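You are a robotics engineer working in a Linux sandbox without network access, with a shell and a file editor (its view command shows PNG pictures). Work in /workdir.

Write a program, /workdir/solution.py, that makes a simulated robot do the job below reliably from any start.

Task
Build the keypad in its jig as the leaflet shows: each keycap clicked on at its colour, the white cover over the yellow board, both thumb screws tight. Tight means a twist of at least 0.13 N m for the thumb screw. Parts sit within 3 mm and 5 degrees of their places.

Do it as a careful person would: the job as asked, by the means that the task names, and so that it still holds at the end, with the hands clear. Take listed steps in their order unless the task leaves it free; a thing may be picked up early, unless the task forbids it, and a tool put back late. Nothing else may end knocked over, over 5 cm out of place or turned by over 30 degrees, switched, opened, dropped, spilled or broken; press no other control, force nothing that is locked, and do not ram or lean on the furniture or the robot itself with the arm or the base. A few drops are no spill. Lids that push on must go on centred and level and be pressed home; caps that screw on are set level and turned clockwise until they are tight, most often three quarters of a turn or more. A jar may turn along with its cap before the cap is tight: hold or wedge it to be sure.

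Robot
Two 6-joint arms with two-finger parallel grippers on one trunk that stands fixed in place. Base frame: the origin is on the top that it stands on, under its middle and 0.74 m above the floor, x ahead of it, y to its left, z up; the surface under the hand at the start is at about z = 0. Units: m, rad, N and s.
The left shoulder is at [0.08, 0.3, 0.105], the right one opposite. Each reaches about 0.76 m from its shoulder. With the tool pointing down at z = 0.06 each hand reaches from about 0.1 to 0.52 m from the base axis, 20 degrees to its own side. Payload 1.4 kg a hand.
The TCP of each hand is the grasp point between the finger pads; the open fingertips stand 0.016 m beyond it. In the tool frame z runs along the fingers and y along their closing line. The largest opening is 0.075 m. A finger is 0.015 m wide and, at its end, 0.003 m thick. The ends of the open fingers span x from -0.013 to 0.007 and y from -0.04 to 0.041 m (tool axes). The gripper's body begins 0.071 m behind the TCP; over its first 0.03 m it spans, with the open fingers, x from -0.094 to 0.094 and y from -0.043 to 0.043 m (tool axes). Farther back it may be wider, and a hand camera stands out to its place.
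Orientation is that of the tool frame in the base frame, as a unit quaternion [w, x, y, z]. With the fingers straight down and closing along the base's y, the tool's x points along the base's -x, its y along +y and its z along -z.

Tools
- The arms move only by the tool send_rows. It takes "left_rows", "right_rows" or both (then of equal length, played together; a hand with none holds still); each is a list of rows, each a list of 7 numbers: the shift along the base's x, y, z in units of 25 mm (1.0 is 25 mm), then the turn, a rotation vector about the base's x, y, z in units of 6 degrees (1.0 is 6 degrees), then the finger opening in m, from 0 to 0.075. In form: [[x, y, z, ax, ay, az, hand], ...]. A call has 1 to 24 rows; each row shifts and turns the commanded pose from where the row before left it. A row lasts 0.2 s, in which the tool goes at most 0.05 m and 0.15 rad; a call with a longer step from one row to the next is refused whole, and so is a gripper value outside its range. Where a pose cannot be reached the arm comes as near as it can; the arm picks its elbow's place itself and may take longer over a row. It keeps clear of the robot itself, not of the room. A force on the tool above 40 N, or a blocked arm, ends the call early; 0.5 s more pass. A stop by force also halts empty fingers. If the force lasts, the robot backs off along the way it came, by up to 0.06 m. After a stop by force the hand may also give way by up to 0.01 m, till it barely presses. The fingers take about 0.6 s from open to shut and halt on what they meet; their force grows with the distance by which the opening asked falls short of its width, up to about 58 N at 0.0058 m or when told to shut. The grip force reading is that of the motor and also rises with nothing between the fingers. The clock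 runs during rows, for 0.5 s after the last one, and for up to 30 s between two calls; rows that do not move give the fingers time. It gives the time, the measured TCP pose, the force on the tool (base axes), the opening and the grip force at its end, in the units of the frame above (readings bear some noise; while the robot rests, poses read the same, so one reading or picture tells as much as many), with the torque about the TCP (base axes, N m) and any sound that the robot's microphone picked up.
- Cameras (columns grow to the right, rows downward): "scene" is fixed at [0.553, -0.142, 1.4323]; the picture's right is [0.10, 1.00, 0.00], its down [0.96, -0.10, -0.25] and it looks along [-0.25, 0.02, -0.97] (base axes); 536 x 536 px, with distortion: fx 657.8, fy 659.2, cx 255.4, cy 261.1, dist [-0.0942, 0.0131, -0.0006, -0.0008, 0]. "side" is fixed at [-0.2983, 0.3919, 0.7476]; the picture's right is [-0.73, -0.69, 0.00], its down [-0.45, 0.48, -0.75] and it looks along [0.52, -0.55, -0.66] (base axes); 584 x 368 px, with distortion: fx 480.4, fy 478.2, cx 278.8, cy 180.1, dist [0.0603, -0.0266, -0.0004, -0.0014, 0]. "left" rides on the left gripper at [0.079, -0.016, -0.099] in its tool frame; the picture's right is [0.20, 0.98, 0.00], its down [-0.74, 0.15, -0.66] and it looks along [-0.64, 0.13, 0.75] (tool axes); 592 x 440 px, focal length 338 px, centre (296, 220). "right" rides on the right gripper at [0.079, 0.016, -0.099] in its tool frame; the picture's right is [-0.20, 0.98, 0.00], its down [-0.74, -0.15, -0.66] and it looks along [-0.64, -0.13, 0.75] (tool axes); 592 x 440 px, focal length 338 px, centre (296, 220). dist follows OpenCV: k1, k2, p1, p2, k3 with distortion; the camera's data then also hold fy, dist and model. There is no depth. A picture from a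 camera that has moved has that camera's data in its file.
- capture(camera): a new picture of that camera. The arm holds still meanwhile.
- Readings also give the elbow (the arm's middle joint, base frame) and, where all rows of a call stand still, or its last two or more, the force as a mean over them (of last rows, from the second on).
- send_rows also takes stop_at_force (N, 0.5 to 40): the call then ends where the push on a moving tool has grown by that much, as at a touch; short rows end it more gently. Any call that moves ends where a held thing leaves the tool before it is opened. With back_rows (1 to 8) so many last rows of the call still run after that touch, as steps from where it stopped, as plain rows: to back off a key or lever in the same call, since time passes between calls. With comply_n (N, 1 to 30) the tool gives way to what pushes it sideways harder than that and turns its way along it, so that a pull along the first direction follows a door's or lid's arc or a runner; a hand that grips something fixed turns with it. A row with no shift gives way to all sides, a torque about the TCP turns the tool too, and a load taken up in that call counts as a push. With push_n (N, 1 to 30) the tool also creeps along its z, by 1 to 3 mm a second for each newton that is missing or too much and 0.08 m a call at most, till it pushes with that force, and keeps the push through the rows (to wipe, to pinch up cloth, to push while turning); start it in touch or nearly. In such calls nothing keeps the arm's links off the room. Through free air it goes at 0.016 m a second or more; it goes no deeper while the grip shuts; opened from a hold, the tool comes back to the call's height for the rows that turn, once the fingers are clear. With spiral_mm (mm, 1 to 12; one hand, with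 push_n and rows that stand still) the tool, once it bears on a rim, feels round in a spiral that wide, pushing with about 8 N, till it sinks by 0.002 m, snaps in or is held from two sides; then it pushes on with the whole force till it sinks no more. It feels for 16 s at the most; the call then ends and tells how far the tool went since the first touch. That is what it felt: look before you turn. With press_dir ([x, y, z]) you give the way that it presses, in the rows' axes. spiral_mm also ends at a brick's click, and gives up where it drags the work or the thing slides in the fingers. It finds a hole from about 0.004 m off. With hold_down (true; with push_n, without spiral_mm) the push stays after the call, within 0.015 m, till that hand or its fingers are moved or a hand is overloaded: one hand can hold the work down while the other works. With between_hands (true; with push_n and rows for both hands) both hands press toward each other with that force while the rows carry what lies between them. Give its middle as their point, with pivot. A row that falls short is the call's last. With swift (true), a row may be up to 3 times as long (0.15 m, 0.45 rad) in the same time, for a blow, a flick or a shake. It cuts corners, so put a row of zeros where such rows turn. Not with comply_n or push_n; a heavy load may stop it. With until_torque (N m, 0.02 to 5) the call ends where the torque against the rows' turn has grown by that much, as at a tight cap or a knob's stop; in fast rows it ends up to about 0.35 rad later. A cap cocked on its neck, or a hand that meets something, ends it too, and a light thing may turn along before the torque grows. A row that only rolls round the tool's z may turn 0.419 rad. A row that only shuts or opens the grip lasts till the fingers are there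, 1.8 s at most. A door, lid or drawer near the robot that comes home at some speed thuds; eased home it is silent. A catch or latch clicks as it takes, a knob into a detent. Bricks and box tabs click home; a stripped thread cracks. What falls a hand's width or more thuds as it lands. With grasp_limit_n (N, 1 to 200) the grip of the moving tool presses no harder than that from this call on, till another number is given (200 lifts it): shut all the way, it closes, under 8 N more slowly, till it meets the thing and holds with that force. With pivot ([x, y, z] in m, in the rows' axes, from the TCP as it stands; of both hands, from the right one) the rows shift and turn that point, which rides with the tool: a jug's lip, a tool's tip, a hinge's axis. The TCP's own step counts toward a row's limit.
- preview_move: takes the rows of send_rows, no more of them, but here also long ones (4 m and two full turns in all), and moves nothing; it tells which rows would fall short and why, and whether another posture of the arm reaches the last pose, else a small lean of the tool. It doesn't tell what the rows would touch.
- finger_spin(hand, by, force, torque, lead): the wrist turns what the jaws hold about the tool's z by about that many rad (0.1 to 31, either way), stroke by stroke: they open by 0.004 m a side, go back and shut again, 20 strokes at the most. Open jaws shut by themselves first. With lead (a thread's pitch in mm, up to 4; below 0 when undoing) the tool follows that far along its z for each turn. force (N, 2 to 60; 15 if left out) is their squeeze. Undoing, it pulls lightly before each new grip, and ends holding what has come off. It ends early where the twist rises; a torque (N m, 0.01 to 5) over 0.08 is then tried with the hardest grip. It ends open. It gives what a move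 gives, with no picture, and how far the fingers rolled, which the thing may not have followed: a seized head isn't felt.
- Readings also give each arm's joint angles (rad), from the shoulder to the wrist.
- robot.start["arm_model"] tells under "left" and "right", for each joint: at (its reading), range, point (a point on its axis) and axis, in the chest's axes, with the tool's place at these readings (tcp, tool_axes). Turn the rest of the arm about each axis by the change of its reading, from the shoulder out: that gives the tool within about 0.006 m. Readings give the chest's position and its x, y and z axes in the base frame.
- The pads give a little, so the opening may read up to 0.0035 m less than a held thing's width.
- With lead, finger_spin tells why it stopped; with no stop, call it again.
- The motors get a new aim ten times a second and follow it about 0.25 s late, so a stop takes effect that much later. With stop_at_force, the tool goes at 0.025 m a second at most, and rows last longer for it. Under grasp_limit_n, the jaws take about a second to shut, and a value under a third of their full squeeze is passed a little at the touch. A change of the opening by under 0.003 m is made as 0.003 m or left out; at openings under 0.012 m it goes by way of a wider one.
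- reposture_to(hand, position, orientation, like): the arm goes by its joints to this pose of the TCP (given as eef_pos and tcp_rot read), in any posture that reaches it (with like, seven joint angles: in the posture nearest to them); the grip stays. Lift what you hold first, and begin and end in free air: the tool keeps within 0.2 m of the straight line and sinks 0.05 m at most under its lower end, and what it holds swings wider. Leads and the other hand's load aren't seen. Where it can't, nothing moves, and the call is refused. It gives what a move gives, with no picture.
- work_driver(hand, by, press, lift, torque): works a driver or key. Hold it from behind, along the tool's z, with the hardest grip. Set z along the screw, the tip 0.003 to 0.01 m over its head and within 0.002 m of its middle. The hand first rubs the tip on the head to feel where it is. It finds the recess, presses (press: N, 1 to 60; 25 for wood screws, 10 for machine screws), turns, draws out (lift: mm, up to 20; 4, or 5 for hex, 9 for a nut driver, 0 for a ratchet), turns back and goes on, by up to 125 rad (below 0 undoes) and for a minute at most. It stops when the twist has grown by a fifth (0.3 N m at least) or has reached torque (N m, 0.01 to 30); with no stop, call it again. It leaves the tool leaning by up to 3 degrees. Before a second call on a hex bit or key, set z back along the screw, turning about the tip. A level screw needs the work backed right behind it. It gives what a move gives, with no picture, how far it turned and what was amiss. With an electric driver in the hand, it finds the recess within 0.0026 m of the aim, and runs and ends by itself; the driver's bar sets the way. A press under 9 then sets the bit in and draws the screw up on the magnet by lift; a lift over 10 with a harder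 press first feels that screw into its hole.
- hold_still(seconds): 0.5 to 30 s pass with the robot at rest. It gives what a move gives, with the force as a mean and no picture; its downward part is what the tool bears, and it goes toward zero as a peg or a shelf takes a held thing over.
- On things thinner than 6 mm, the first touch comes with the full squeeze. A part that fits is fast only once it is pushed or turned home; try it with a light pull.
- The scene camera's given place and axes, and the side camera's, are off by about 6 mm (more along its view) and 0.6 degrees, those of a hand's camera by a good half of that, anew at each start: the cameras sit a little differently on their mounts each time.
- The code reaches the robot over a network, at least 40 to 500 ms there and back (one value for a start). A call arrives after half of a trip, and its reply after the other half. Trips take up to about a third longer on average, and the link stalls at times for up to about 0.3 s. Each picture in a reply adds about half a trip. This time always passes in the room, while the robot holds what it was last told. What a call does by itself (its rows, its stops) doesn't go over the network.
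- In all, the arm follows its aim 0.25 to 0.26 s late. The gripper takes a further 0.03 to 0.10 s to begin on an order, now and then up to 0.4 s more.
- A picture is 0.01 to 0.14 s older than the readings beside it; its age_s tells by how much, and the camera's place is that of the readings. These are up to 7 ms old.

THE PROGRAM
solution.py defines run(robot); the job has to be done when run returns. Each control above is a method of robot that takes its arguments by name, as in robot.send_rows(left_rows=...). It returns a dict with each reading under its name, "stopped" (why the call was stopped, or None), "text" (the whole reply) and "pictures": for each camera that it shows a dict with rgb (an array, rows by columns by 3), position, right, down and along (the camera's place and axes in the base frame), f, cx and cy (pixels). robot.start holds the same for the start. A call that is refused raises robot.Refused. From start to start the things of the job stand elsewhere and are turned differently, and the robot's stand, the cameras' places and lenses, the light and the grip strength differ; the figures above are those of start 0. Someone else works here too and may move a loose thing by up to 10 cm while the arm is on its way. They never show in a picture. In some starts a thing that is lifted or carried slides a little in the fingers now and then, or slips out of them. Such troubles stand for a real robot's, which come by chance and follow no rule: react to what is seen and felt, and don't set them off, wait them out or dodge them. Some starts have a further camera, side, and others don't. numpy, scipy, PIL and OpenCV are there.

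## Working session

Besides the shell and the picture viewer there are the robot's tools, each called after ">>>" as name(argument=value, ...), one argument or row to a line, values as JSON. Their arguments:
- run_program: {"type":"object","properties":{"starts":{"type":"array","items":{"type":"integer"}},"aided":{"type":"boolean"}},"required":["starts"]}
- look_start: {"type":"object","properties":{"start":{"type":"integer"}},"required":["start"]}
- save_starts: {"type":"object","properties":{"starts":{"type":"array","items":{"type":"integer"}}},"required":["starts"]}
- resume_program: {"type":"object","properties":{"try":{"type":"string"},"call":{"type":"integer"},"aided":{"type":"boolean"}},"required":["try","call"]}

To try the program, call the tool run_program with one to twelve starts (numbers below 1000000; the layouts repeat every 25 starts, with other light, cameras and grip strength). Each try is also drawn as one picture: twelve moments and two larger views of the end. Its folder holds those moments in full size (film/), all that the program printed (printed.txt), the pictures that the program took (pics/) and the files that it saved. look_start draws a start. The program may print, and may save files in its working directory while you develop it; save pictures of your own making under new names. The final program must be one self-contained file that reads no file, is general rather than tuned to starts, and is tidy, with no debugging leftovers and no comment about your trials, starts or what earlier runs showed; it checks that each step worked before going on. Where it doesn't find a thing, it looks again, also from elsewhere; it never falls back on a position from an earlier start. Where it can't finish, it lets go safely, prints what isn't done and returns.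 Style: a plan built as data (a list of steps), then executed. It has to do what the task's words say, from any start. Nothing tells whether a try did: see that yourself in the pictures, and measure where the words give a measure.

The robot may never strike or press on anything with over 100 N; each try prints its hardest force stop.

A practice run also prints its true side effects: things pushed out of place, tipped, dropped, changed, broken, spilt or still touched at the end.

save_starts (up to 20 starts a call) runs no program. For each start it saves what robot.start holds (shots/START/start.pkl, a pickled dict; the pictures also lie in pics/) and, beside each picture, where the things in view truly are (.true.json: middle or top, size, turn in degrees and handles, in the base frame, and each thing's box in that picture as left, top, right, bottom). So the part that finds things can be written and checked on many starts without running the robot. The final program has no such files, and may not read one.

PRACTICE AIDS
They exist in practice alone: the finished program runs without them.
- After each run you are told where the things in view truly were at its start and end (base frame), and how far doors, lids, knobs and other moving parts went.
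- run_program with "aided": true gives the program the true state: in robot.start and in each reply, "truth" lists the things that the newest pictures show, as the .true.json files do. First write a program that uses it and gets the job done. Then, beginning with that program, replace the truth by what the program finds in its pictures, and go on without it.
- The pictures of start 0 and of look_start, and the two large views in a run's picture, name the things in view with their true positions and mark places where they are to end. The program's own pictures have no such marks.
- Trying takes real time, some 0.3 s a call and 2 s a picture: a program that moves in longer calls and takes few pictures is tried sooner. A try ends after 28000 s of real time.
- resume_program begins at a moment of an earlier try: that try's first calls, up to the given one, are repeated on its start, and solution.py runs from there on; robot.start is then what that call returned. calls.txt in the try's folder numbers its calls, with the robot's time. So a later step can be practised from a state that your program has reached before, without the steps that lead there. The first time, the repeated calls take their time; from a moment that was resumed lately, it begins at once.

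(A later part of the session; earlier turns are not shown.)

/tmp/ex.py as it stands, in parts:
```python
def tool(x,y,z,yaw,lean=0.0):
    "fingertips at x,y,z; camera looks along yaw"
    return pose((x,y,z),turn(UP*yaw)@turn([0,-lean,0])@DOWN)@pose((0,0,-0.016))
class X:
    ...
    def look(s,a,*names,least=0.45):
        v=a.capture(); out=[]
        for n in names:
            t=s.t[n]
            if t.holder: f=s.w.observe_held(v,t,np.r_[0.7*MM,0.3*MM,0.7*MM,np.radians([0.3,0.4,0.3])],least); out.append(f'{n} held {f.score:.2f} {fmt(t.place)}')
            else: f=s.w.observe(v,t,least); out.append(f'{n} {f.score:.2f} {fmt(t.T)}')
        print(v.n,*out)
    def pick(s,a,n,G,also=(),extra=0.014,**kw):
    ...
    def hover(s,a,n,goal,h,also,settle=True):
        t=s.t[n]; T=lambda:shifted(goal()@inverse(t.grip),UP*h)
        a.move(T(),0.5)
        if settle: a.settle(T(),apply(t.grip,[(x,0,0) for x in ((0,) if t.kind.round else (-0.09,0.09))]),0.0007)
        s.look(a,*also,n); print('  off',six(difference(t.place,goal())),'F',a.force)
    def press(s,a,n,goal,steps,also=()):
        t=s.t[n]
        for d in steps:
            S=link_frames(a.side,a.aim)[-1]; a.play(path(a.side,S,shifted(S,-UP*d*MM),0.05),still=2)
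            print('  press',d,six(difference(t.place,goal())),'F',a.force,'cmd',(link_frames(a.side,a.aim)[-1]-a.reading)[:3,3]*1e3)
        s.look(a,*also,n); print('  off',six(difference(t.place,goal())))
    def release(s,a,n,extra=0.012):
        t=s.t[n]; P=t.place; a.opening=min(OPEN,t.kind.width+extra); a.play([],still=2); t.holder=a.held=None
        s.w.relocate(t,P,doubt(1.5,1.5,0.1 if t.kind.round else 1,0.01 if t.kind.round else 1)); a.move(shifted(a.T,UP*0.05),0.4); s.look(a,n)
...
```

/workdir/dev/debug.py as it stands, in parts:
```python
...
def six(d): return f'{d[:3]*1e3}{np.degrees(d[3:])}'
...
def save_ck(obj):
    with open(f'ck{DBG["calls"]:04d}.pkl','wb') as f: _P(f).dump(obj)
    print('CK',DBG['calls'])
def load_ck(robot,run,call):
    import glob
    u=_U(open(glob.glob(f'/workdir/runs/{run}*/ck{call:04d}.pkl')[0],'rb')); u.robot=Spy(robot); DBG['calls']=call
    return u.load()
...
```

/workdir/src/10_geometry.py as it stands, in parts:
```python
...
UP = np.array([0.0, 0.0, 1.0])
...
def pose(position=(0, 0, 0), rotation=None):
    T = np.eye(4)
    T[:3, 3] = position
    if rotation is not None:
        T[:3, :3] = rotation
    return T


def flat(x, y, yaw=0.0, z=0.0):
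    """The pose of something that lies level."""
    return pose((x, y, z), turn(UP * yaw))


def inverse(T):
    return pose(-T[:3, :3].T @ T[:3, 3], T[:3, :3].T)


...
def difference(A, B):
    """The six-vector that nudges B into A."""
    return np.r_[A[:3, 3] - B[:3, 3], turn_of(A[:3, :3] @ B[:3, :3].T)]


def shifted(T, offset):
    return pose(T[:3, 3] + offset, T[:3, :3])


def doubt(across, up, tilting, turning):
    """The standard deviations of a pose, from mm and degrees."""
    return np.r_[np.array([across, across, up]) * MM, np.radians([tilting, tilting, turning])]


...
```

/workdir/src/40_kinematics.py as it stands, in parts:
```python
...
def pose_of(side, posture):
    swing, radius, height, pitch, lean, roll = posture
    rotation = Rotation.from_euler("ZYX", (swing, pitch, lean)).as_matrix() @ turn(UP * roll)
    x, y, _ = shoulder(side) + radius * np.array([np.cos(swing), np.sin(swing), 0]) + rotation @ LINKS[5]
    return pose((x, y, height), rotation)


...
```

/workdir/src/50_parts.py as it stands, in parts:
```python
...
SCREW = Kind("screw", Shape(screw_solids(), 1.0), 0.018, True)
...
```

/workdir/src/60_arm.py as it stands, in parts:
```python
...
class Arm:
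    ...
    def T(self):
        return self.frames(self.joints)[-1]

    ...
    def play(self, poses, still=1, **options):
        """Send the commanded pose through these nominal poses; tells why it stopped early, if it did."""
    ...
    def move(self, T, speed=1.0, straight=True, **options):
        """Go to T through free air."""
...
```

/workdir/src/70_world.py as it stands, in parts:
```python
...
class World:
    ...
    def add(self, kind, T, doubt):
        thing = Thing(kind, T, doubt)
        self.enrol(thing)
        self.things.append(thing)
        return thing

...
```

```bash
cd /workdir; cat src/70_world.py dev/debug.py dev/mk.sh dev/dm.py /tmp/ex.py /tmp/body.py
```

```text
# ---------------------------------------------------------------- what is known of the table

class Thing:
    """A part: at pose T on the table, or at pose grip in the tool frame of its holder."""

    def __init__(self, kind, T, doubt):
        self.kind, self.T, self.doubt, self.holder, self.grip = kind, T, doubt, None, None

    def correct(self, step):
        self.T = nudged(self.T, step)

    @property
    def place(self):
        return self.holder.T @ self.grip if self.holder else self.T


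def fit_noise(view, shape, T):
    """The covariance of a fit's errors that more edge points would not average out."""
    pixel = norm(T[:3, 3]) / view.focal[0]
    blur = 0.5 * pixel / shape.radius
    return block_diag(np.eye(3) * (0.0001 + 0.3 * pixel) ** 2 + np.outer(T[:3, 3], T[:3, 3]) * blur ** 2,
                      np.eye(3) * (0.0015 + blur) ** 2)


class World:
    """One Kalman filter over the flaws of the arms and cameras and the poses of the things."""

    def __init__(self, eyes):
        self.cov, self.slots, self.things = np.zeros((0, 0)), {}, []
        for eye in eyes:
            self.enrol(eye)

    def enrol(self, member):
        self.slots[member] = np.arange(len(member.doubt)) + len(self.cov)
        self.cov = block_diag(self.cov, np.diag(member.doubt ** 2))

    def add(self, kind, T, doubt):
        thing = Thing(kind, T, doubt)
        self.enrol(thing)
        self.things.append(thing)
        return thing

    def fade(self, slots, share, doubt):
        """Keep only a share of what was learnt about these states, and add doubt."""
        self.cov[slots] *= share
        self.cov[:, slots] *= share
        self.cov[slots, slots] += doubt ** 2

    def relocate(self, thing, T, doubt):
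        thing.T = T
        self.fade(self.slots[thing], 0.0, doubt)

    def loosen(self, thing, doubt):
        self.fade(self.slots[thing], 1.0, doubt)

    def camera(self, view):
        return view.eye.frames(view.joints)[-1] @ view.eye.mount

    def scene(self, view, without=None):
        """The things as shapes in the camera's axes."""
        into = inverse(self.camera(view))
        return [(thing.kind.shape, inverse(view.eye.mount) @ thing.grip if thing.holder is view.eye else into @ thing.place)
                for thing in self.things if thing is not without]

    def wander(self, view):
        arm = view.eye
        if view.joints is not None and view.joints is not arm.last_seen:
            share = np.exp(-0.05 - norm(view.joints - arm.last_seen) / 0.4)
            arm.error[-1] *= share
            self.fade(self.slots[arm][-6:], share, arm.doubt[-6:] * np.sqrt(1 - share ** 2))
            arm.last_seen = view.joints

    def match(self, view, thing, T, cov):
        """Fit the thing near pose T in the camera's axes, where cov tells how far off that may be."""
        shape, others, scale = thing.kind.shape, self.scene(view, thing), view.focal[0] / max(norm(T[:3, 3]), 0.1)
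        sideways = np.eye(3) - np.outer(unit(T[:3, 3]), unit(T[:3, 3]))
        slide = np.sqrt(np.linalg.eigvalsh(sideways @ cov[:3, :3] @ sideways)[-1])
        reach = 2.5 * scale * np.hypot(slide, 0.5 * shape.radius * np.sqrt(np.trace(cov[3:, 3:])))
        rough = best_shifts(view, shape, T, int(min(reach, 50)), others)[0] if reach > 9 else T
        reaches = (8, 5, 3, 2, 2) if reach > 5 else (5, 3, 2, 2)
        found = fit(view, shape, rough, np.linalg.inv(cov), others, reaches, T)
        step = difference(found.T, T)
        if step @ np.linalg.solve(cov, step) > 36 or found.count < 12:
            found.score = 0.0
        return found

    def observe(self, view, thing, least=0.5):
        """Correct all beliefs by where the view shows the thing, if it does; gives the fit."""
        self.wander(view)
        camera = self.camera(view)
        T, H = inverse(camera) @ thing.T, np.zeros((6, len(self.cov)))
        H[:, self.slots[thing]] = np.eye(6)
        H[:, self.slots[view.eye]] = -np.hstack([lever(thing.T[:3, 3] - F[:3, 3]) @ both(F[:3, :3])
                                                 for F in view.eye.frames(view.joints)])
        H = both(camera[:3, :3].T) @ H
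        link = self.cov @ H.T
        cov = H @ link + fit_noise(view, thing.kind.shape, T)
        found = self.match(view, thing, T, cov)
        if found.score >= least:
            step = link @ np.linalg.solve(cov, difference(found.T, T))
            for member, slots in self.slots.items():
                member.correct(step[slots])
            self.cov -= link @ found.information @ np.linalg.solve(np.eye(6) + cov @ found.information, link.T)
            self.cov = (self.cov + self.cov.T) / 2
        return found

    def observe_held(self, view, thing, slip, least=0.5):
        """Correct the grip by where the view shows the held thing; slip is its doubt in the tool's axes."""
        into = inverse(view.eye.mount)
        axes = both(into[:3, :3]) @ lever(thing.grip[:3, 3] - (0, 0, 0.012)) * slip
        T = into @ thing.grip
        cov = axes @ axes.T + fit_noise(view, thing.kind.shape, T)
        found = self.match(view, thing, T, cov)
        if found.score >= least:
            thing.grip = view.eye.mount @ nudged(T, axes @ axes.T @ np.linalg.solve(cov, difference(found.T, T)))
        return found


# ---- dev only
import pickle as _pk, time as _time, os as _os
np.set_printoptions(precision=1,suppress=True,linewidth=200)
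DBG=dict(n=0,calls=0)
def fmt(T): return f'[{T[0,3]*1e3:.1f} {T[1,3]*1e3:.1f} {T[2,3]*1e3:.1f} yaw {np.degrees(heading(T)):.1f} tilt {np.degrees(tilt(T)):.1f}]'
def six(d): return f'{d[:3]*1e3}{np.degrees(d[3:])}'
def dbg_draw(view,shape,T,others,label):
    if not hasattr(view,'dbg'):
        view.dbg=cv2.resize((255*(view.rgb/255)**0.8).astype(np.uint8)[:,:,::-1],None,fx=2,fy=2,interpolation=cv2.INTER_CUBIC); view.lines=0
    o=Outline(view,shape,T,others,most=1500)
    if len(o.points):
        at,n,off,al=o.search(T,2)
        for p,f,a in zip(at,off,al):
            q=(p+0.5)*2-0.5; cv2.circle(view.dbg,(int(q[0]*16),int(q[1]*16)),14,(0,255,0) if a>0 and abs(f)<1 else (255,0,255),-1,cv2.LINE_AA,4)
    view.lines+=1; cv2.putText(view.dbg,label,(5,26*view.lines),0,0.8,(0,0,255),2)
    _os.makedirs('dbg',exist_ok=True); cv2.imwrite(f'dbg/{getattr(view,"n",0):03d}.jpg',view.dbg)
_match=World.match
def _m(self,view,thing,T,cov):
    f=_match(self,view,thing,T,cov)
    if not DBG.get('quiet'): dbg_draw(view,thing.kind.shape,f.T,self.scene(view,thing),f'{getattr(view,"n",0)} {thing.kind.name} {f.score:.2f} {f.count}')
    return f
World.match=_m
for _c in (Arm,FixedCamera):
    def _wrap(f):
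        def g(self):
            v=f(self); v.n=DBG['calls']; return v
        return g
    _c.capture=_wrap(_c.capture)
class Spy:
    def __init__(s,r): s.r=r; s.start=r.start; s.Refused=r.Refused; s.truth=r.start.get('truth')
    def __getattr__(s,k):
        def f(**kw):
            o=getattr(s.r,k)(**kw); DBG['calls']+=1; s.truth=o.get('truth',s.truth); s.last=o
            if k!='capture':
                extra={x:o[x] for x in o if not x.startswith(('left_','right_','chest','left joints','right joints')) and x not in('clock','text','truth','pictures') and o[x] is not None}
                if extra: print('   call',DBG['calls'],k,extra)
            return o
        return f
import io as _io
class _P(_pk.Pickler):
    def persistent_id(s,o):
        if isinstance(o,Spy): return 'robot'
        if isinstance(o,Kind): return 'K:'+o.name
        if isinstance(o,type) and globals().get(o.__name__) is o and o.__module__==__name__: return 'C:'+o.__name__
class _U(_pk.Unpickler):
    def persistent_load(s,p):
        if p=='robot': return s.robot
        if p[:2]=='C:': return globals()[p[2:]]
        return {k.name:k for k in list(globals().values())+list(CAPS.values()) if isinstance(k,Kind)}[p[2:]]
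def save_ck(obj):
    with open(f'ck{DBG["calls"]:04d}.pkl','wb') as f: _P(f).dump(obj)
    print('CK',DBG['calls'])
def load_ck(robot,run,call):
    import glob
    u=_U(open(glob.glob(f'/workdir/runs/{run}*/ck{call:04d}.pkl')[0],'rb')); u.robot=Spy(robot); DBG['calls']=call
    return u.load()
REC=[]
_play=Arm.play
def _p(self,poses,still=1,**o):
    q0,a0=self.joints,self.aim; r=_play(self,poses,still,**o)
    REC.append(dict(side=self.side,q0=q0,a0=a0,q=self.joints,aim=self.aim,F=self.force,M=np.array(self.reply[self.side+'_wrist_torque']),o=o,n=len(poses),call=DBG['calls'],want=getattr(self,'_want',None))); self._want=None
    with open('rec.pkl','wb') as f: _pk.dump(REC,f)
    return r
Arm.play=_p
_cmd=Arm.command
def _c2(self,j): self._want=j; return _cmd(self,j)
Arm.command=_c2
#!/bin/bash
# usage: mk.sh body.py  -> solution.py from the src parts plus a body
cd /workdir; cat src/[0-8]*.py "$@" > solution.py; python3 -m py_compile solution.py
# dm.py RUN cols scale [crop x0,y0,x1,y1] nums -> /tmp/v.png from dbg/
import sys,glob,cv2; from mont import mont
d=sorted(glob.glob(f'/workdir/runs/{sys.argv[1]}*'))[0]; a=sys.argv[4:]; c=None
if ',' in a[0]: c=[2*int(x) for x in a.pop(0).split(',')]
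ims=[]
for n in a:
    i=cv2.imread(f'{d}/dbg/{int(n):03d}.jpg')
    if i is None: i=cv2.resize(cv2.imread(glob.glob(f'{d}/pics/{int(n):03d}_*.png')[0]),None,fx=2,fy=2,interpolation=cv2.INTER_CUBIC)
    if c: i=i[c[1]:c[3],c[0]:c[2]].copy()
    cv2.putText(i,n,(5,i.shape[0]-8),0,0.9,(0,255,255),2); ims.append(i)
mont(ims,'/tmp/v.png',int(sys.argv[2]),float(sys.argv[3])/2)
def tool(x,y,z,yaw,lean=0.0):
    "fingertips at x,y,z; camera looks along yaw"
    return pose((x,y,z),turn(UP*yaw)@turn([0,-lean,0])@DOWN)@pose((0,0,-0.016))
class X:
    def __init__(s,robot,init):
        s.r=Spy(robot); s.arms={h:Arm(s.r,h) for h in SIDES}; s.w=World(s.arms.values()); s.t={}
        for h,a in s.arms.items(): print('calib',a.calibrate(robot.start['pictures'][h]))
        for n,(k,x,y,yaw,z,sd) in init.items(): s.t[n]=s.w.add(k,flat(x*MM,y*MM,np.radians(yaw),z*MM),doubt(sd,0.2,0.05,0.01 if k.round else sd/3))
    def look(s,a,*names,least=0.45):
        v=a.capture(); out=[]
        for n in names:
            t=s.t[n]
            if t.holder: f=s.w.observe_held(v,t,np.r_[0.7*MM,0.3*MM,0.7*MM,np.radians([0.3,0.4,0.3])],least); out.append(f'{n} held {f.score:.2f} {fmt(t.place)}')
            else: f=s.w.observe(v,t,least); out.append(f'{n} {f.score:.2f} {fmt(t.T)}')
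        print(v.n,*out)
    def pick(s,a,n,G,also=(),extra=0.014,**kw):
        t=s.t[n]; a.opening=min(OPEN,t.kind.width+extra)
        a.move(shifted(t.T@G,UP*0.07),straight=False); s.look(a,n,*also)
        a.move(shifted(t.T@G,UP*0.03)); s.look(a,n,*also)
        a.move(t.T@G,0.3); a.settle(t.T@G); s.look(a,n,*also); a.settle(t.T@G,within=0.001)
        print('  at grasp',six(difference(a.T,t.T@G)),a.force)
        a.opening=0.0; a.play([],still=2,**kw); t.holder,t.grip=a,inverse(a.T)@t.T; a.held=t; t.grip[1,3]*=0.2
        print('  width',a.width,a.reply[a.side+'_gripper_force'],a.force); s.look(a,n)
        a.move(shifted(a.T,UP*0.05),0.4); s.look(a,n); print('  grip',six(difference(t.grip,inverse(G))),a.width)
    def hover(s,a,n,goal,h,also,settle=True):
        t=s.t[n]; T=lambda:shifted(goal()@inverse(t.grip),UP*h)
        a.move(T(),0.5)
        if settle: a.settle(T(),apply(t.grip,[(x,0,0) for x in ((0,) if t.kind.round else (-0.09,0.09))]),0.0007)
        s.look(a,*also,n); print('  off',six(difference(t.place,goal())),'F',a.force)
    def press(s,a,n,goal,steps,also=()):
        t=s.t[n]
        for d in steps:
            S=link_frames(a.side,a.aim)[-1]; a.play(path(a.side,S,shifted(S,-UP*d*MM),0.05),still=2)
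            print('  press',d,six(difference(t.place,goal())),'F',a.force,'cmd',(link_frames(a.side,a.aim)[-1]-a.reading)[:3,3]*1e3)
        s.look(a,*also,n); print('  off',six(difference(t.place,goal())))
    def release(s,a,n,extra=0.012):
        t=s.t[n]; P=t.place; a.opening=min(OPEN,t.kind.width+extra); a.play([],still=2); t.holder=a.held=None
        s.w.relocate(t,P,doubt(1.5,1.5,0.1 if t.kind.round else 1,0.01 if t.kind.round else 1)); a.move(shifted(a.T,UP*0.05),0.4); s.look(a,n)
    def push(s,a,n,goal,also=(),rows=5,**kw):
        t=s.t[n]; c=a.reply['clock']; a.play([],still=rows,press_dir=[0,0,-1],**kw); a.aim=a.joints
        print('  pushed',kw,six(difference(t.place,goal())),'F',a.force,round(a.reply['clock']-c,1)); print('  ',[l for l in a.reply['text'].split('\n') if not l.startswith(('left','right','chest','clock'))])
        s.look(a,*also,n); print('  off',six(difference(t.place,goal())))
def run(robot):
    x=X(robot,dict(jig=(JIG,338,90,-90,0,15),case=(CASE,157,98.4,-81,0,2),board=(BOARD,242,360,-96,13,1),cover=(COVER,499,341,158,0,1),g=(CAPS['green'],262,-25,0,0,1)))
    a,b=x.arms['left'],x.arms['right']; t=x.t
    b.move(pose_of('right',(-0.9,0.19,0.15,np.pi,0,0)),straight=False)
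    for az,names in((15,['board','cover']),(-20,['board','jig','case']),(-55,['case','jig'])):
        a.move(pose_of('left',(np.radians(az),0.22,0.14,np.pi,0,0)),straight=False); x.look(a,*names)
    G=tool(0,0,0.003,0)
    x.pick(a,'case',G,['jig'],0.019)
    goal=lambda:t['jig'].T@pose((0,0,0.008))
    a.move(shifted(goal()@inverse(t['case'].grip),[-0.03,0,0.06]),straight=False); x.look(a,'jig','case')
    x.hover(a,'case',goal,0.025,['jig']); x.hover(a,'case',goal,0.012,['jig'])
    x.press(a,'case',goal,[6,6,4,3],['jig']); x.release(a,'case',0.019)
    print('case in jig',six(difference(inverse(t['jig'].T)@t['case'].T,np.eye(4))))
    a.move(shifted(a.T,[-0.03,0.03,0.03])); x.look(a,'jig','case')
    G=tool(0,0,-0.003,0)
    x.pick(a,'board',G,[],0.019)
    goal=lambda:t['case'].T@pose((0,0,0.018))
    a.move(shifted(goal()@inverse(t['board'].grip),[-0.03,0,0.05]),straight=False); x.look(a,'jig','case','board')
    x.hover(a,'board',goal,0.016,['jig','case']); x.hover(a,'board',goal,0.008,['jig','case'])
    x.push(a,'board',goal,['jig','case'],push_n=8,spiral_mm=3); x.release(a,'board',0.012)
    x.look(a,'jig','case','board')
    print('board in case',six(difference(inverse(t['case'].T)@t['board'].T,np.eye(4))))
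    a.play([]); save_ck(x)
    x.pick(a,'g',tool(0,0,0.007,-1.0),['jig'],0.012)
    goal=lambda:t['board'].T@pose((-0.042,-0.0125,0.0054))
    G=tool(0,0,0.007,np.pi/2); t['g'].grip=t['g'].grip@flat(0,0,heading(inverse(t['g'].grip)@inverse(G)))
    x.hover(a,'g',goal,0.04,['jig','board'],False); x.hover(a,'g',goal,0.007,['jig','board']); a.play([]); save_ck(x)
    x.push(a,'g',goal,['board'],push_n=15,spiral_mm=3); x.release(a,'g',0.006); x.look(a,'board','g')
    print('cap on board',six(difference(inverse(t['board'].T)@t['g'].T,np.eye(4))))
```

View /workdir/start0/pics/000_scene.png

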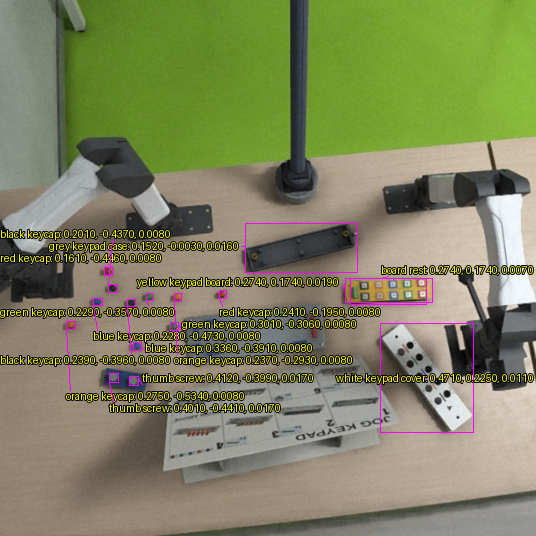

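```bash
cd /workdir; cat /tmp/tab.py; ls shots/2 shots/2/pics; cat shots/2/pics/*scene*.true.json | python3 -c "
import json,sys
d=json.load(sys.stdin)
for t in (d if isinstance(d,list) else d.get('things',d)): print(t)
"; cat dev/ortho.py dev/base.py dev/mont.py; tail -30 runs/013_start2/printed.txt; ls ck; cat runs/013_start2/calls.txt | tail -12
```

```text
import json,glob,pickle,numpy as np,os
def things(i):
    T={}
    for f in glob.glob(f'shots/{i}/pics/*.true.json'):
        for t in json.load(open(f))['things']:
            T[(t['name'],tuple(t['centre']))]=t
    return list(T.values())
if __name__=='__main__':
  for i in range(25):
    T=things(i)
    d=pickle.load(open(f'shots/{i}/start.pkl','rb'))
    print('==',i,list(d['pictures']),'L',d['left_eef_pos'],'R',d['right_eef_pos'],'cam',d['pictures']['scene']['position'],d['pictures']['scene']['f'], d['pictures']['left']['f'])
    for n in ['grey keypad case','yellow keypad board','white keypad cover','thumb screw']:
        print('   ',n[:6],[(t['centre'],t['yaw'],t['tilt']) for t in T if t['name']==n])
    k=np.array([t['centre'] for t in T if 'keycap' in t['name']])
    print('    caps',len(k),k.min(0),k.max(0),'tilts',set(t['tilt'] for t in T if 'keycap' in t['name']), 'others',set(t['name'] for t in T if not any(s in t['name'] for s in ['keycap','keypad','thumb','board rest'])))
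shots/2:
pics
start.pkl

shots/2/pics:
000_left.json
000_left.png
000_left.true.json
000_right.json
000_right.png
000_right.true.json
000_scene.json
000_scene.png
000_scene.true.json
000_side.json
000_side.png
000_side.true.json
{'name': 'grey keypad case', 'centre': [0.158, 0.092, 0.016], 'size': [0.257, 0.056, 0.031], 'yaw': -81.0, 'tilt': 0, 'foot_top_z': [0.0, 0.031], 'box': [231, 211, 350, 238]}
{'name': 'yellow keypad board', 'centre': [0.242, 0.36, 0.019], 'size': [0.19, 0.046, 0.012], 'yaw': -96.0, 'tilt': 0, 'foot_top_z': [0.013, 0.025], 'box': [363, 261, 454, 306]}
{'name': 'white keypad cover', 'centre': [0.499, 0.341, 0.011], 'size': [0.244, 0.056, 0.023], 'yaw': 158.0, 'tilt': 0, 'foot_top_z': [0.0, 0.023], 'box': [340, 367, 419, 463]}
{'name': 'red keycap', 'centre': [0.235, -0.154, 0.008], 'size': [0.015, 0.015, 0.016], 'yaw': -179.0, 'tilt': 0, 'foot_top_z': [0.0, 0.016], 'box': [168, 236, 176, 244]}
{'name': 'red keycap', 'centre': [0.365, -0.093, 0.008], 'size': [0.015, 0.015, 0.016], 'yaw': -102.0, 'tilt': 0, 'foot_top_z': [0.0, 0.016], 'box': [184, 299, 192, 307]}
{'name': 'green keycap', 'centre': [0.262, -0.025, 0.008], 'size': [0.015, 0.015, 0.016], 'yaw': -97.0, 'tilt': 0, 'foot_top_z': [0.0, 0.016], 'box': [225, 258, 232, 266]}
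{'name': 'green keycap', 'centre': [0.299, -0.225, 0.008], 'size': [0.015, 0.015, 0.016], 'yaw': -15.0, 'tilt': 0, 'foot_top_z': [0.0, 0.016], 'box': [130, 258, 138, 266]}
{'name': 'blue keycap', 'centre': [0.238, -0.245, 0.008], 'size': [0.015, 0.015, 0.016], 'yaw': -120.0, 'tilt': 0, 'foot_top_z': [0.0, 0.016], 'box': [127, 230, 135, 238]}
{'name': 'blue keycap', 'centre': [0.205, -0.1, 0.008], 'size': [0.015, 0.015, 0.016], 'yaw': -179.0, 'tilt': 0, 'foot_top_z': [0.0, 0.016], 'box': [195, 226, 203, 235]}
{'name': 'orange keycap', 'centre': [0.263, -0.118, 0.008], 'size': [0.015, 0.015, 0.016], 'yaw': -115.0, 'tilt': 0, 'foot_top_z': [0.0, 0.016], 'box': [182, 251, 190, 259]}
{'name': 'orange keycap', 'centre': [0.171, -0.381, 0.008], 'size': [0.015, 0.015, 0.016], 'yaw': -149.0, 'tilt': 0, 'foot_top_z': [0.0, 0.016], 'box': [75, 191, 83, 199]}
{'name': 'black keycap', 'centre': [0.273, -0.174, 0.008], 'size': [0.015, 0.015, 0.016], 'yaw': -167.0, 'tilt': 0, 'foot_top_z': [0.0, 0.016], 'box': [156, 251, 164, 258]}
{'name': 'black keycap', 'centre': [0.183, -0.173, 0.008], 'size': [0.015, 0.015, 0.016], 'yaw': -75.0, 'tilt': 0, 'foot_top_z': [0.0, 0.016], 'box': [165, 211, 173, 220]}
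{'name': 'thumb screw', 'centre': [0.386, -0.223, 0.017], 'size': [0.018, 0.018, 0.026], 'yaw': -96.0, 'tilt': 0, 'foot_top_z': [0.004, 0.03], 'box': [120, 296, 129, 306]}
{'name': 'thumb screw', 'centre': [0.382, -0.267, 0.017], 'size': [0.018, 0.018, 0.026], 'yaw': -96.0, 'tilt': 0, 'foot_top_z': [0.004, 0.03], 'box': [100, 291, 109, 299]}
{'name': 'screw block', 'centre': [0.384, -0.245, 0.007], 'size': [0.09, 0.036, 0.014], 'yaw': -96.0, 'tilt': 0, 'foot_top_z': [0.0, 0.014], 'box': [96, 285, 140, 313]}
from base import *
def ortho(v,z=0,px=0.002,x0=-0.1,x1=0.7,y0=-0.7,y1=0.7):
    X,Y=np.meshgrid(np.arange(x1,x0,-px),np.arange(y1,y0,-px),indexing='ij')
    P=apply(inverse(v.T),np.stack([X,Y,X*0+z],-1)); uv=v.pixels(P)
    im=v.sample(uv)*(v.shows(uv)&(P[...,2]>0))[...,None]
    return np.ascontiguousarray(im[:,:,::-1].astype(np.uint8))
if __name__=='__main__':
    ims=[]
    for i in map(int,sys.argv[1:]):
        st=pickle.load(open(f'/workdir/shots/{i}/start.pkl','rb')); im=ortho(View(st['pictures']['scene']),px=0.0027); cv2.putText(im,str(i),(5,20),0,0.7,(0,255,255),2); ims.append(im)
    mont(ims,'/tmp/v.png',3)
import glob,json,pickle,sys,os
for _f in ('00_head','10_geometry','20_shapes','30_vision','40_kinematics','50_parts','60_arm','70_world'):
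    exec(compile(open(f'/workdir/src/{_f}.py').read(),_f,'exec'))
from mont import mont
np.set_printoptions(precision=2,suppress=True,linewidth=170)
def loadpic(f):
    j=json.load(open(f[:-4]+'.json')); j['rgb']=cv2.imread(f)[:,:,::-1].copy(); return j
def draw(view,items,scale=2,gamma=1.0,crop=None):
    im=(255*(view.rgb/255)**gamma).astype(np.uint8)[:,:,::-1]
    im=cv2.resize(im,None,fx=scale,fy=scale,interpolation=cv2.INTER_CUBIC)
    for it in items:
        sh,T=it[:2]; o=Outline(view,sh,T,*it[2:],most=2000)
        if len(o.points)==0: continue
        at,n,off,al=o.search(T,2)
        for p,f,a in zip(at,off,al):
            q=(p+0.5)*scale-0.5
            cv2.circle(im,(int(q[0]*16),int(q[1]*16)),int(7*scale),(0,255,0) if a>0 and abs(f)<1 else (255,0,255),-1,cv2.LINE_AA,4)
    if crop: im=im[int(crop[1]*scale):int(crop[3]*scale),int(crop[0]*scale):int(crop[2]*scale)]
    return im
import cv2,numpy as np,sys,glob
def mont(files,out,cols=3,scale=1.0):
    ims=[]
    for f in files:
        i=cv2.imread(f) if isinstance(f,str) else f
        i=cv2.resize(i,None,fx=scale,fy=scale,interpolation=cv2.INTER_CUBIC if scale>1 else cv2.INTER_AREA)
        if isinstance(f,str): cv2.putText(i,f.split('/')[-1][:-4],(4,14),0,0.5,(0,255,255),1)
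        ims.append(i)
    h=max(i.shape[0] for i in ims);w=max(i.shape[1] for i in ims)
    W=np.zeros((h*((len(ims)+cols-1)//cols),w*min(cols,len(ims)),3),np.uint8)
    for k,i in enumerate(ims): W[k//cols*h:k//cols*h+i.shape[0],k%cols*w:k%cols*w+i.shape[1]]=i
    cv2.imwrite(out,W)
if __name__=='__main__':
    d=sys.argv[1]; cols=int(sys.argv[2]); sc=float(sys.argv[3])
    d=glob.glob(f'/workdir/runs/{d}*')[0]
    mont([glob.glob(f'{d}/pics/{int(n):03d}_*.png')[0] for n in sys.argv[4:]],'/tmp/v.png',cols,sc)
   call 69 send_rows {'the left tool went since the first touch': [0.0002, 0.0, -0.0003]}
  pushed {'push_n': 8, 'spiral_mm': 3} [-0.8 -0.5 -1.9][-0.1 -0.7 -0.2] F [ 3.1 -1.8 11.8] 18.7
   ['the left tool went since the first touch: [0.0002, 0.0, -0.0003]']
70 jig 0.97 [335.6 68.9 -0.0 yaw -90.1 tilt 0.0] case 0.71 [335.7 70.1 8.8 yaw -90.1 tilt 0.3] board held 0.75 [336.0 70.2 26.3 yaw -90.3 tilt 1.0]
  off [ 0.3  0.  -0.5][-0.1 -0.8 -0.1]
73 board 0.72 [336.0 70.0 27.0 yaw -90.3 tilt 0.8]
74 jig 0.95 [335.5 69.0 -0.0 yaw -90.1 tilt 0.0] case 0.75 [335.7 70.2 8.8 yaw -90.2 tilt 0.3] board 0.73 [336.0 70.2 26.6 yaw -90.2 tilt 0.7]
board in case [ 0.1  0.3 17.7][ 0.4 -0.2 -0.1]
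CK 75
77 g 1.00 [262.3 -24.8 -0.0 yaw -0.0 tilt 0.0] jig 0.89 [335.5 69.0 -0.0 yaw -90.1 tilt 0.0]
79 g 1.00 [262.0 -25.2 -0.0 yaw -0.0 tilt 0.0] jig 0.76 [335.5 69.1 -0.0 yaw -90.1 tilt 0.0]
84 g 0.95 [262.1 -25.5 -0.1 yaw 0.0 tilt 0.0] jig 0.45 [335.4 69.2 -0.0 yaw -90.1 tilt 0.0]
  at grasp [-0.6  0.7  0.1][-0.2  0.1  0.1] [ 2.2 -2.1  0.1]
  width 0.0133 50.9 [ 1.7 -1.5  0.6]
86 g held 1.00 [262.0 -25.9 -0.2 yaw 0.0 tilt 0.1]
88 g held 0.97 [263.8 -27.9 52.2 yaw 0.1 tilt 0.5]
  grip [-1.6  0.2  0.4][-0.2  0.1  0.2] 0.0133
90 jig 0.95 [335.5 69.2 -0.0 yaw -90.1 tilt 0.0] board 0.71 [335.9 70.2 26.6 yaw -90.3 tilt 0.6] g held 0.83 [323.0 117.0 68.7 yaw -90.0 tilt 0.7]
  off [-0.6  4.6 37.1][-0.1 -0.1  0.2] F [ 2.2 -1.4  0.5]
92 jig 0.91 [335.4 69.2 -0.0 yaw -90.1 tilt 0.0] board 0.68 [335.9 70.2 26.6 yaw -90.3 tilt 0.5] g held 0.83 [324.4 112.4 38.2 yaw -89.7 tilt 0.6]
  off [0.8 0.1 6.6][-0.1 -0.1  0.5] F [-0.8  0.   0.5]
CK 93
   call 94 send_rows {'stopped': 'stopped in row 5 (left hand): it sank and bears again, or is held from two sides; the commanded pose is now the measured one', 'the left tool went since the first touch': [-0.0002, -0.0002, -0.0008], 'heard': 'snap', 'stopped in row 5 (left hand)': 'it sank and bears again, or is held from two sides; the commanded pose is now the measured one'}
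  pushed {'push_n': 15, 'spiral_mm': 3} [-0.  -0.1 -1.8][-0.3 -0.1  0.4] F [ 0.1 -0.5  3.1] 2.3
   ['the left tool went since the first touch: [-0.0002, -0.0002, -0.0008]', 'heard: snap', 'stopped in row 5 (left hand): it sank and bears again, or is held from two sides; the commanded pose is now the measured one']
95 board 0.68 [335.8 70.2 26.5 yaw -90.2 tilt 0.5] g held 0.00 [324.1 112.3 30.1 yaw -89.8 tilt 0.8]
  off [ 0.6  0.1 -1.6][-0.4 -0.1  0.4]
98 g 0.45 [324.1 112.3 30.1 yaw -89.8 tilt 0.8]
99 board 0.72 [335.8 70.1 26.6 yaw -90.2 tilt 0.4] g 0.46 [323.5 112.4 30.2 yaw -89.8 tilt 0.8]
cap on board [-42.2 -12.6   3.9][ 0.1 -0.4  0.4]
88 129.9 s capture
89 134.4 s send_rows
90 134.8 s capture
91 136.7 s send_rows
92 137.1 s capture
93 138.4 s send_rows
94 140.7 s send_rows
95 141.1 s capture
96 142.6 s send_rows
97 144.5 s send_rows
98 144.8 s capture
99 145.4 s capture
```

```bash
cd /workdir; python3 /tmp/tab.py | cut -c1-150 | grep -v '^    caps' | awk '/^==/{printf "\n%s %s", $1,$2; next}{printf " |%s", $0}' | sed 's/  */ /g; s/, 0)\]/)/g; s/\[(\[//g; s/, 0\.0[0-9]*\]//g' | cut -c1-200
cat > /tmp/body.py <<'EOF'
def run(robot):
    x=load_ck(robot,'013',75); a,b=x.arms['left'],x.arms['right']; t=x.t
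    x.pick(a,'cover',tool(0,0,0.008,np.pi),[],0.019)
    a.move(shifted(a.T,UP*0.03))
    goal=lambda:flat(0.37,0.38,-np.pi/2)
    a.move(shifted(goal()@inverse(t['cover'].grip),UP*0.04),straight=False); x.hover(a,'cover',goal,0.01,[],False); x.press(a,'cover',goal,[8,4]); x.release(a,'cover',0.019)
    x.pick(a,'cover',tool(0,0,0.008,0),['jig'],0.019)
    goal=lambda:t['case'].T@pose((0,0,0.012))
    a.move(shifted(a.T,UP*0.03))
    a.move(shifted(goal()@inverse(t['cover'].grip),[-0.03,0,0.06]),straight=False); x.look(a,'jig','case','board','cover')
    x.hover(a,'cover',goal,0.035,['jig','case']); x.hover(a,'cover',goal,0.02,['jig','case']); x.hover(a,'cover',goal,0.008,['jig','case'])
    x.press(a,'cover',goal,[4,4,3,3],['jig']); x.release(a,'cover',0.019); x.look(a,'jig','cover')
    print('cover on case',six(difference(inverse(t['case'].T)@t['cover'].T,np.eye(4))))
    a.move(shifted(a.T,UP*0.03)); a.move(pose_of('left',(0.9,0.19,0.15,np.pi,0,0)),straight=False)
    t['s1']=x.w.add(SCREW,flat(0.386,-0.223,0,0.004),doubt(1,0.5,0.05,0.01)); t['s2']=x.w.add(SCREW,flat(0.382,-0.267,0,0.004),doubt(1,0.5,0.05,0.01))
    b.move(tool(0.27,-0.1,0.11,np.radians(45)),straight=False); x.look(b,'jig','cover')
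    b.move(tool(0.335,-0.037,0.09,np.radians(70)),straight=False); x.look(b,'jig','cover')
    b.move(tool(0.3,-0.245,0.09,0),straight=False); x.look(b,'s1','s2')
    b.move(tool(0.33,-0.245,0.04,0)); x.look(b,'s1','s2')
    b.move(tool(0.30,-0.245,0.03,0,0.3)); x.look(b,'s1','s2')
    b.play([]); save_ck(x)
EOF
dev/mk.sh dev/debug.py /tmp/ex.py /tmp/body.py
```

```text
== 0 | grey k 0.152, -0.003, 98.0) | yellow 0.274, 0.174, -94.0) | white 0.471, 0.225, 29.0) | thumb 0.412, -0.399, -105.0, 0), ([0.401, -0.441, -105.0)
== 1 | grey k 0.096, 0.142, -154.0) | yellow 0.237, 0.353, -96.0) | white 0.366, 0.164, 89.0) | thumb 0.191, -0.095, -2.0, 0), ([0.44, -0.285, -70.0)
== 2 | grey k 0.158, 0.092, -81.0) | yellow 0.242, 0.36, -96.0) | white 0.499, 0.341, 158.0) | thumb 0.386, -0.223, -96.0, 0), ([0.382, -0.267, -96.0)
== 3 | grey k 0.234, 0.172, -92.0) | yellow 0.237, 0.449, -119.0) | white 0.461, 0.549, 32.0) | thumb 0.509, -0.124, -97.0, 0), ([0.458, -0.076, -175.0)
== 4 | grey k 0.214, 0.207, -101.0) | yellow 0.159, 0.456, -65.0) | white 0.367, 0.508, -89.0) | thumb 0.376, -0.13, 151.0, 0), ([0.433, -0.079, -92.0)
== 5 | grey k 0.186, 0.192, -106.0) | yellow 0.179, 0.452, -88.0) | white 0.491, 0.464, 12.0) | thumb 0.531, -0.089, -169.0, 0), ([0.385, -0.172, -90.0)
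== 6 | grey k 0.218, -0.049, -103.0) | yellow 0.222, 0.197, -85.0) | white 0.423, 0.061, -95.0) | thumb 0.385, -0.378, -90.0, 0), ([0.354, -0.318, 124.0)
== 7 | grey k 0.229, -0.064, -94.0) | yellow 0.263, 0.179, -89.0) | white 0.433, 0.257, 52.0) | thumb 0.387, -0.411, -96.0, 0), ([0.382, -0.455, -96.0)
== 8 | grey k 0.206, 0.216, 100.0) | yellow 0.219, 0.473, -125.0) | white 0.406, 0.473, -67.0) | thumb 0.45, 0.08, -55.0, 0), ([0.452, 0.001, 107.0)
== 9 | grey k 0.194, 0.182, 107.0) | yellow 0.207, 0.515, -59.0) | white 0.526, 0.533, -149.0) | thumb 0.336, -0.031, 175.0, 0), ([0.542, -0.09, -131.0)
== 10 | grey k 0.161, -0.107, 109.0) | yellow 0.262, 0.185, -65.0) | white 0.467, 0.094, 150.0) | thumb 0.397, -0.308, -99.0, 0), ([0.39, -0.352, -99.0)
== 11 | grey k 0.124, 0.008, -97.0) | yellow 0.191, 0.41, -56.0) | white 0.439, 0.526, -27.0) | thumb 0.404, -0.105, -93.0, 0), ([0.41, -0.203, 79.0)
== 12 | grey k 0.227, 0.194, -91.0) | yellow 0.202, 0.43, -126.0) | white 0.391, 0.376, -63.0) | thumb 0.434, 0.031, -151.0, 0), ([0.512, -0.099, -163.0)
== 13 | grey k 0.219, 0.215, -78.0) | yellow 0.182, 0.496, -67.0) | white 0.468, 0.428, -12.0) | thumb 0.409, -0.061, -75.0, 0), ([0.421, -0.104, -75.0)
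== 14 | grey k 0.207, 0.153, 85.0) | yellow 0.27, 0.486, -90.0) | white 0.469, 0.529, 82.0) | thumb 0.379, -0.129, 46.0, 0), ([0.438, -0.003, -62.0)
== 15 | grey k 0.114, 0.08, 100.0) | yellow 0.281, 0.322, -117.0) | white 0.408, 0.397, -88.0) | thumb 0.474, -0.049, -106.0, 0), ([0.462, -0.092, -106.0)
== 16 | grey k 0.256, 0.095, 93.0) | yellow -0.094, -0.132, 80.0) | white -0.343, 0.069, 40.0) | thumb 0.224, 0.418, 69.0, 0), ([0.24, 0.459, 69.0)
== 17 | grey k 0.102, 0.15, -17.0) | yellow 0.209, 0.406, -57.0) | white 0.425, 0.437, 140.0) | thumb 0.194, -0.034, -50.0, 0), ([0.344, -0.201, -92.0)
== 18 | grey k 0.176, -0.106, -54.0) | yellow 0.222, 0.172, -52.0) | white 0.47, 0.161, -97.0) | thumb 0.265, -0.356, 110.0, 0), ([0.37, -0.483, 51.0)
== 19 | grey k 0.188, 0.198, -88.0) | yellow 0.219, 0.502, -102.0) | white 0.396, 0.574, -115.0) | thumb 0.407, -0.058, -100.0, 0), ([0.472, -0.014, 74.0)
== 20 | grey k 0.166, 0.139, -92.0) | yellow 0.171, 0.484, -102.0) | white 0.462, 0.573, -73.0) | thumb 0.418, 0.01, 124.0, 0), ([0.51, -0.162, -77.0)
== 21 | grey k 0.206, 0.117, 102.0) | yellow 0.234, 0.484, -95.0) | white 0.45, 0.583, -144.0) | thumb 0.442, -0.098, -78.0, 0), ([0.451, -0.141, -78.0)
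== 22 | grey k 0.245, 0.137, -89.0) | yellow 0.216, 0.402, -85.0) | white 0.472, 0.524, 176.0) | thumb 0.509, -0.085, -79.0, 0), ([0.404, -0.013, -50.0)
== 23 | grey k 0.192, 0.177, 97.0) | yellow 0.229, 0.493, -100.0) | white 0.509, 0.482, -59.0) | thumb 0.38, -0.023, -85.0, 0), ([0.396, -0.139, -27.0)
== 24 | grey k 0.214, 0.161, -100.0) | yellow 0.149, 0.461, -71.0) | white 0.48, 0.465, 84.0) | thumb 0.426, -0.101, -110.0, 0), ([0.411, -0.142, -110.0)
```

>>> resume_program(
  try="013_start2",
  call=75,
  aided=true,
)

```text
start 2: the program ran to its end; ended at 228 s after 79 calls; force stops 2, the hardest at 42 N; side effects: none; picture: runs/014_start2/film.png
truly, at the start (base frame, m): grey keypad case middle [0.158, 0.092, 0.016], turned -81.0 degrees; yellow keypad board middle [0.242, 0.36, 0.019], turned -96.0 degrees; white keypad cover middle [0.499, 0.341, 0.011], turned 158.0 degrees; red keycap middle [0.235, -0.154, 0.008], turned -179.0 degrees; red keycap middle [0.365, -0.093, 0.008], turned -102.0 degrees; green keycap middle [0.262, -0.025, 0.008], turned -97.0 degrees; green keycap middle [0.299, -0.225, 0.008], turned -15.0 degrees; blue keycap middle [0.238, -0.245, 0.008], turned -120.0 degrees; blue keycap middle [0.205, -0.1, 0.008], turned -179.0 degrees; orange keycap middle [0.263, -0.118, 0.008], turned -115.0 degrees; orange keycap middle [0.171, -0.381, 0.008], turned -149.0 degrees; black keycap middle [0.273, -0.174, 0.008], turned -167.0 degrees; black keycap middle [0.183, -0.173, 0.008], turned -75.0 degrees; thumb screw middle [0.386, -0.223, 0.017], turned -96.0 degrees; thumb screw middle [0.382, -0.267, 0.017], turned -96.0 degrees; screw block middle [0.384, -0.245, 0.007], turned -96.0 degrees
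truly, at the end (base frame, m): grey keypad case middle [0.336, 0.064, 0.024], turned -90.0 degrees; yellow keypad board middle [0.336, 0.071, 0.032], turned -90.0 degrees; white keypad cover middle [0.336, 0.067, 0.051], turned -90.0 degrees; red keycap middle [0.235, -0.154, 0.008], turned -179.0 degrees; red keycap middle [0.365, -0.093, 0.008], turned -102.0 degrees; green keycap middle [0.262, -0.025, 0.008], turned -97.0 degrees; green keycap middle [0.299, -0.225, 0.008], turned -15.0 degrees; blue keycap middle [0.238, -0.245, 0.008], turned -120.0 degrees; blue keycap middle [0.205, -0.1, 0.008], turned -179.0 degrees; orange keycap middle [0.263, -0.118, 0.008], turned -115.0 degrees; orange keycap middle [0.171, -0.381, 0.008], turned -149.0 degrees; black keycap middle [0.273, -0.174, 0.008], turned -167.0 degrees; black keycap middle [0.183, -0.173, 0.008], turned -75.0 degrees; thumb screw middle [0.386, -0.223, 0.017], turned -96.0 degrees; thumb screw middle [0.382, -0.267, 0.017], turned -96.0 degrees; screw block middle [0.384, -0.245, 0.007], turned -96.0 degrees
[335.9 72.0 36.6 yaw -90.0 tilt 1.0]
  off [ 0.3  1.7 15.8][-0.  -0.9  0. ] F [-1.1 -1.7 23.8]
   call 133 send_rows {'stops so far': '1, the hardest at 40 N'}
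  press 4 [-0.5  2.6 12.8][ 0.1 -0.9 -0.1] F [-1.4 -4.  29.3] cmd [  1.5  -3.3 -12.7]
   call 134 send_rows {'stops so far': '1, the hardest at 40 N'}
  press 4 [-0.8  3.  11.3][ 0.4 -0.7 -0.1] F [-1.3 -1.  31. ] cmd [  1.7  -3.6 -15.3]
   call 135 send_rows {'stops so far': '1, the hardest at 40 N'}
  press 3 [-0.9  3.2 10.9][ 0.3 -0.8 -0.1] F [-1.2 -3.6 35.7] cmd [  1.9  -3.8 -17.9]
   call 136 send_rows {'stopped': 'stopped in row 3 (left hand): the force on the tool passed its limit at 42 N (the readings are from after the stop); the commanded pose is now the measured one', 'stops so far': '2, the hardest at 42 N', 'stopped in row 3 (left hand)': 'the force on the tool passed its limit at 42 N (the readings are from after the stop); the commanded pose is now the measured one'}
  press 3 [ 1.7  1.4 17.5][-0.3 -2.  -0.1] F [-1.9  0.7 13.7] cmd [ 0. -0.  0.]
137 jig 0.93 [335.4 69.0 -0.1 yaw -90.0 tilt 0.0] cover held 0.14 [336.6 71.7 38.4 yaw -90.2 tilt 2.1]
  off [ 1.   1.4 17.6][-0.3 -1.9 -0.2]
   call 138 send_rows {'stops so far': '2, the hardest at 42 N'}
   call 139 send_rows {'stops so far': '2, the hardest at 42 N'}
140 cover 0.24 [336.6 71.7 38.4 yaw -90.2 tilt 2.1]
141 jig 0.99 [335.4 69.1 -0.1 yaw -89.9 tilt 0.0] cover 0.23 [336.6 71.7 38.4 yaw -90.2 tilt 2.1]
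cover on case [-1.3  1.  29.6][ 1.9 -0.3 -0.2]
   call 142 send_rows {'stops so far': '2, the hardest at 42 N'}
   call 143 send_rows {'stops so far': '2, the hardest at 42 N'}
   call 144 send_rows {'stops so far': '2, the hardest at 42 N'}
145 jig 0.76 [335.5 69.1 -0.1 yaw -89.9 tilt 0.0] cover 0.39 [336.6 71.7 38.4 yaw -90.2 tilt 2.1]
   call 146 send_rows {'stops so far': '2, the hardest at 42 N'}
147 jig 0.42 [335.5 69.1 -0.1 yaw -89.9 tilt 0.0] cover 0.16 [336.6 71.7 38.4 yaw -90.2 tilt 2.1]
   call 148 send_rows {'stops so far': '2, the hardest at 42 N'}
149 s1 0.25 [386.0 -223.0 4.0 yaw 0.0 tilt 0.0] s2 0.25 [382.0 -267.0 4.0 yaw 0.0 tilt 0.0]
   call 150 send_rows {'stops so far': '2, the hardest at 42 N'}
151 s1 0.27 [386.0 -223.0 4.0 yaw 0.0 tilt 0.0] s2 0.27 [382.0 -267.0 4.0 yaw 0.0 tilt 0.0]
   call 152 send_rows {'stops so far': '2, the hardest at 42 N'}
153 s1 0.37 [386.0 -223.0 4.0 yaw 0.0 tilt 0.0] s2 0.42 [382.0 -267.0 4.0 yaw 0.0 tilt 0.0]
   call 154 send_rows {'stops so far': '2, the hardest at 42 N'}
CK 154
```

```bash
cd /workdir; head -48 runs/014_start2/printed.txt | cut -c1-220; ls runs/014_start2/dbg; python3 dev/dm.py 014 3 0.9 $(ls runs/014_start2/dbg | sed 's/.jpg//' | awk '$1>=110 && $1<=141' | head -9)
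```

```text
   call 76 send_rows {'left hand out of reach, approached as far as the arm can': 'row 8 (row 8: joint 4 at its end (1 is at the shoulder); short by 0.022 m and 0.07 rad)'}
77 cover 0.93 [499.5 340.8 0.0 yaw 158.1 tilt 0.0]
   call 78 send_rows {'left hand out of reach, approached as far as the arm can': 'row 2 (row 2: joint 4 at its end (1 is at the shoulder); short by 0.011 m and 0.035 rad)'}
79 cover 0.94 [499.4 340.7 0.0 yaw 158.1 tilt 0.0]
84 cover 0.00 [499.4 340.7 0.0 yaw 158.1 tilt 0.0]
  at grasp [-2.6 -0.7 -2.4][-0.5  0.3 -0.1] [ 2.1 -0.6 -1. ]
  width 0.0177 51.2 [ 2.1  0.3 -0.2]
89 cover held 0.00 [499.2 340.0 0.0 yaw 158.1 tilt 0.0]
   call 90 send_rows {'left hand out of reach, approached as far as the arm can': 'row 3 (row 3: joint 4 at its end (1 is at the shoulder); short by 0.019 m and 0.0 rad)'}
91 cover held 0.00 [499.1 339.8 19.4 yaw 158.1 tilt 0.3]
  grip [-1.4  0.2 -1.4][-0.3 -0.1  0.1] 0.0177
   call 92 send_rows {'left hand out of reach, approached as far as the arm can': 'row 1 (row 1: joint 4 at its end (1 is at the shoulder); short by 0.011 m and 0.017 rad)'}
   call 93 send_rows {'stopped': 'stopped in row 15 (left hand): the force on the tool passed its limit at 40 N (the readings are from after the stop); the commanded pose is now the measured one', 'stops so far': '1, the
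   call 94 send_rows {'stops so far': '1, the hardest at 40 N'}
95 cover held 0.00 [360.1 381.3 6.0 yaw -90.7 tilt 2.1]
  off [-9.9  1.3  6. ][-0.7  2.  -0.7] F [1.9 1.1 0. ]
   call 96 send_rows {'stops so far': '1, the hardest at 40 N'}
  press 8 [-12.8  -1.8   1.9][-1.3  2.4 -0.5] F [0.2 0.6 2.5] cmd [ 3.5  3.7 -2.3]
   call 97 send_rows {'stops so far': '1, the hardest at 40 N'}
  press 4 [-13.1  -4.7  -0.3][-2.   2.3 -0.5] F [-0.5  1.3  3.8] cmd [ 3.9  6.3 -4.1]
98 cover held 0.00 [356.9 375.3 -0.3 yaw -90.4 tilt 3.0]
  off [-13.1  -4.7  -0.3][-2.   2.3 -0.5]
   call 99 send_rows {'stops so far': '1, the hardest at 40 N'}
   call 100 send_rows {'stops so far': '1, the hardest at 40 N'}
101 cover 0.00 [356.9 375.3 -0.3 yaw -90.4 tilt 3.0]
   call 102 send_rows {'stops so far': '1, the hardest at 40 N'}
   call 103 send_rows {'stops so far': '1, the hardest at 40 N'}
104 cover 0.12 [356.9 375.3 -0.3 yaw -90.4 tilt 3.0] jig 0.78 [335.4 69.0 -0.1 yaw -90.0 tilt 0.0]
   call 105 send_rows {'stops so far': '1, the hardest at 40 N'}
106 cover 0.07 [356.9 375.3 -0.3 yaw -90.4 tilt 3.0] jig 0.71 [335.4 69.0 -0.1 yaw -90.0 tilt 0.0]
   call 107 send_rows {'stops so far': '1, the hardest at 40 N'}
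   call 108 send_rows {'stops so far': '1, the hardest at 40 N'}
   call 109 send_rows {'stops so far': '1, the hardest at 40 N'}
   call 110 send_rows {'stops so far': '1, the hardest at 40 N'}
111 cover 0.20 [356.9 375.3 -0.3 yaw -90.4 tilt 3.0] jig 0.00 [335.4 69.0 -0.1 yaw -90.0 tilt 0.0]
   call 112 send_rows {'stops so far': '1, the hardest at 40 N'}
  at grasp [-0.2 -0.   0.2][-0.  -0.1  0. ] [ 0.9  0.1 -0.2]
   call 113 send_rows {'stops so far': '1, the hardest at 40 N'}
  width 0.0554 51.1 [ 0.  -0.6  1.1]
114 cover held 0.10 [356.4 375.3 -0.3 yaw -90.4 tilt 3.0]
   call 115 send_rows {'stops so far': '1, the hardest at 40 N'}
116 cover held 0.11 [357.5 375.9 50.3 yaw -90.4 tilt 2.7]
  grip [ 0.1  0.1 -0. ][-0.1  0.   0. ] 0.0554
   call 117 send_rows {'stops so far': '1, the hardest at 40 N'}
   call 118 send_rows {'stops so far': '1, the hardest at 40 N'}
119 jig 1.00 [335.4 69.0 -0.1 yaw -90.0 tilt 0.0] case 0.00 [335.6 70.2 8.8 yaw -90.0 tilt 0.3] board 0.00 [335.9 70.3 26.5 yaw -90.1 tilt 0.7] cover held 0.10 [306.3 70.2 83.4 yaw -90.3 tilt 0.7]
   call 120 send_rows {'stops so far': '1, the hardest at 40 N'}
   call 121 send_rows {'stops so far': '1, the hardest at 40 N'}
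077.jpg
079.jpg
084.jpg
089.jpg
091.jpg
095.jpg
098.jpg
101.jpg
104.jpg
106.jpg
111.jpg
114.jpg
116.jpg
119.jpg
122.jpg
127.jpg
132.jpg
137.jpg
140.jpg
141.jpg
145.jpg
147.jpg
149.jpg
151.jpg
153.jpg
```

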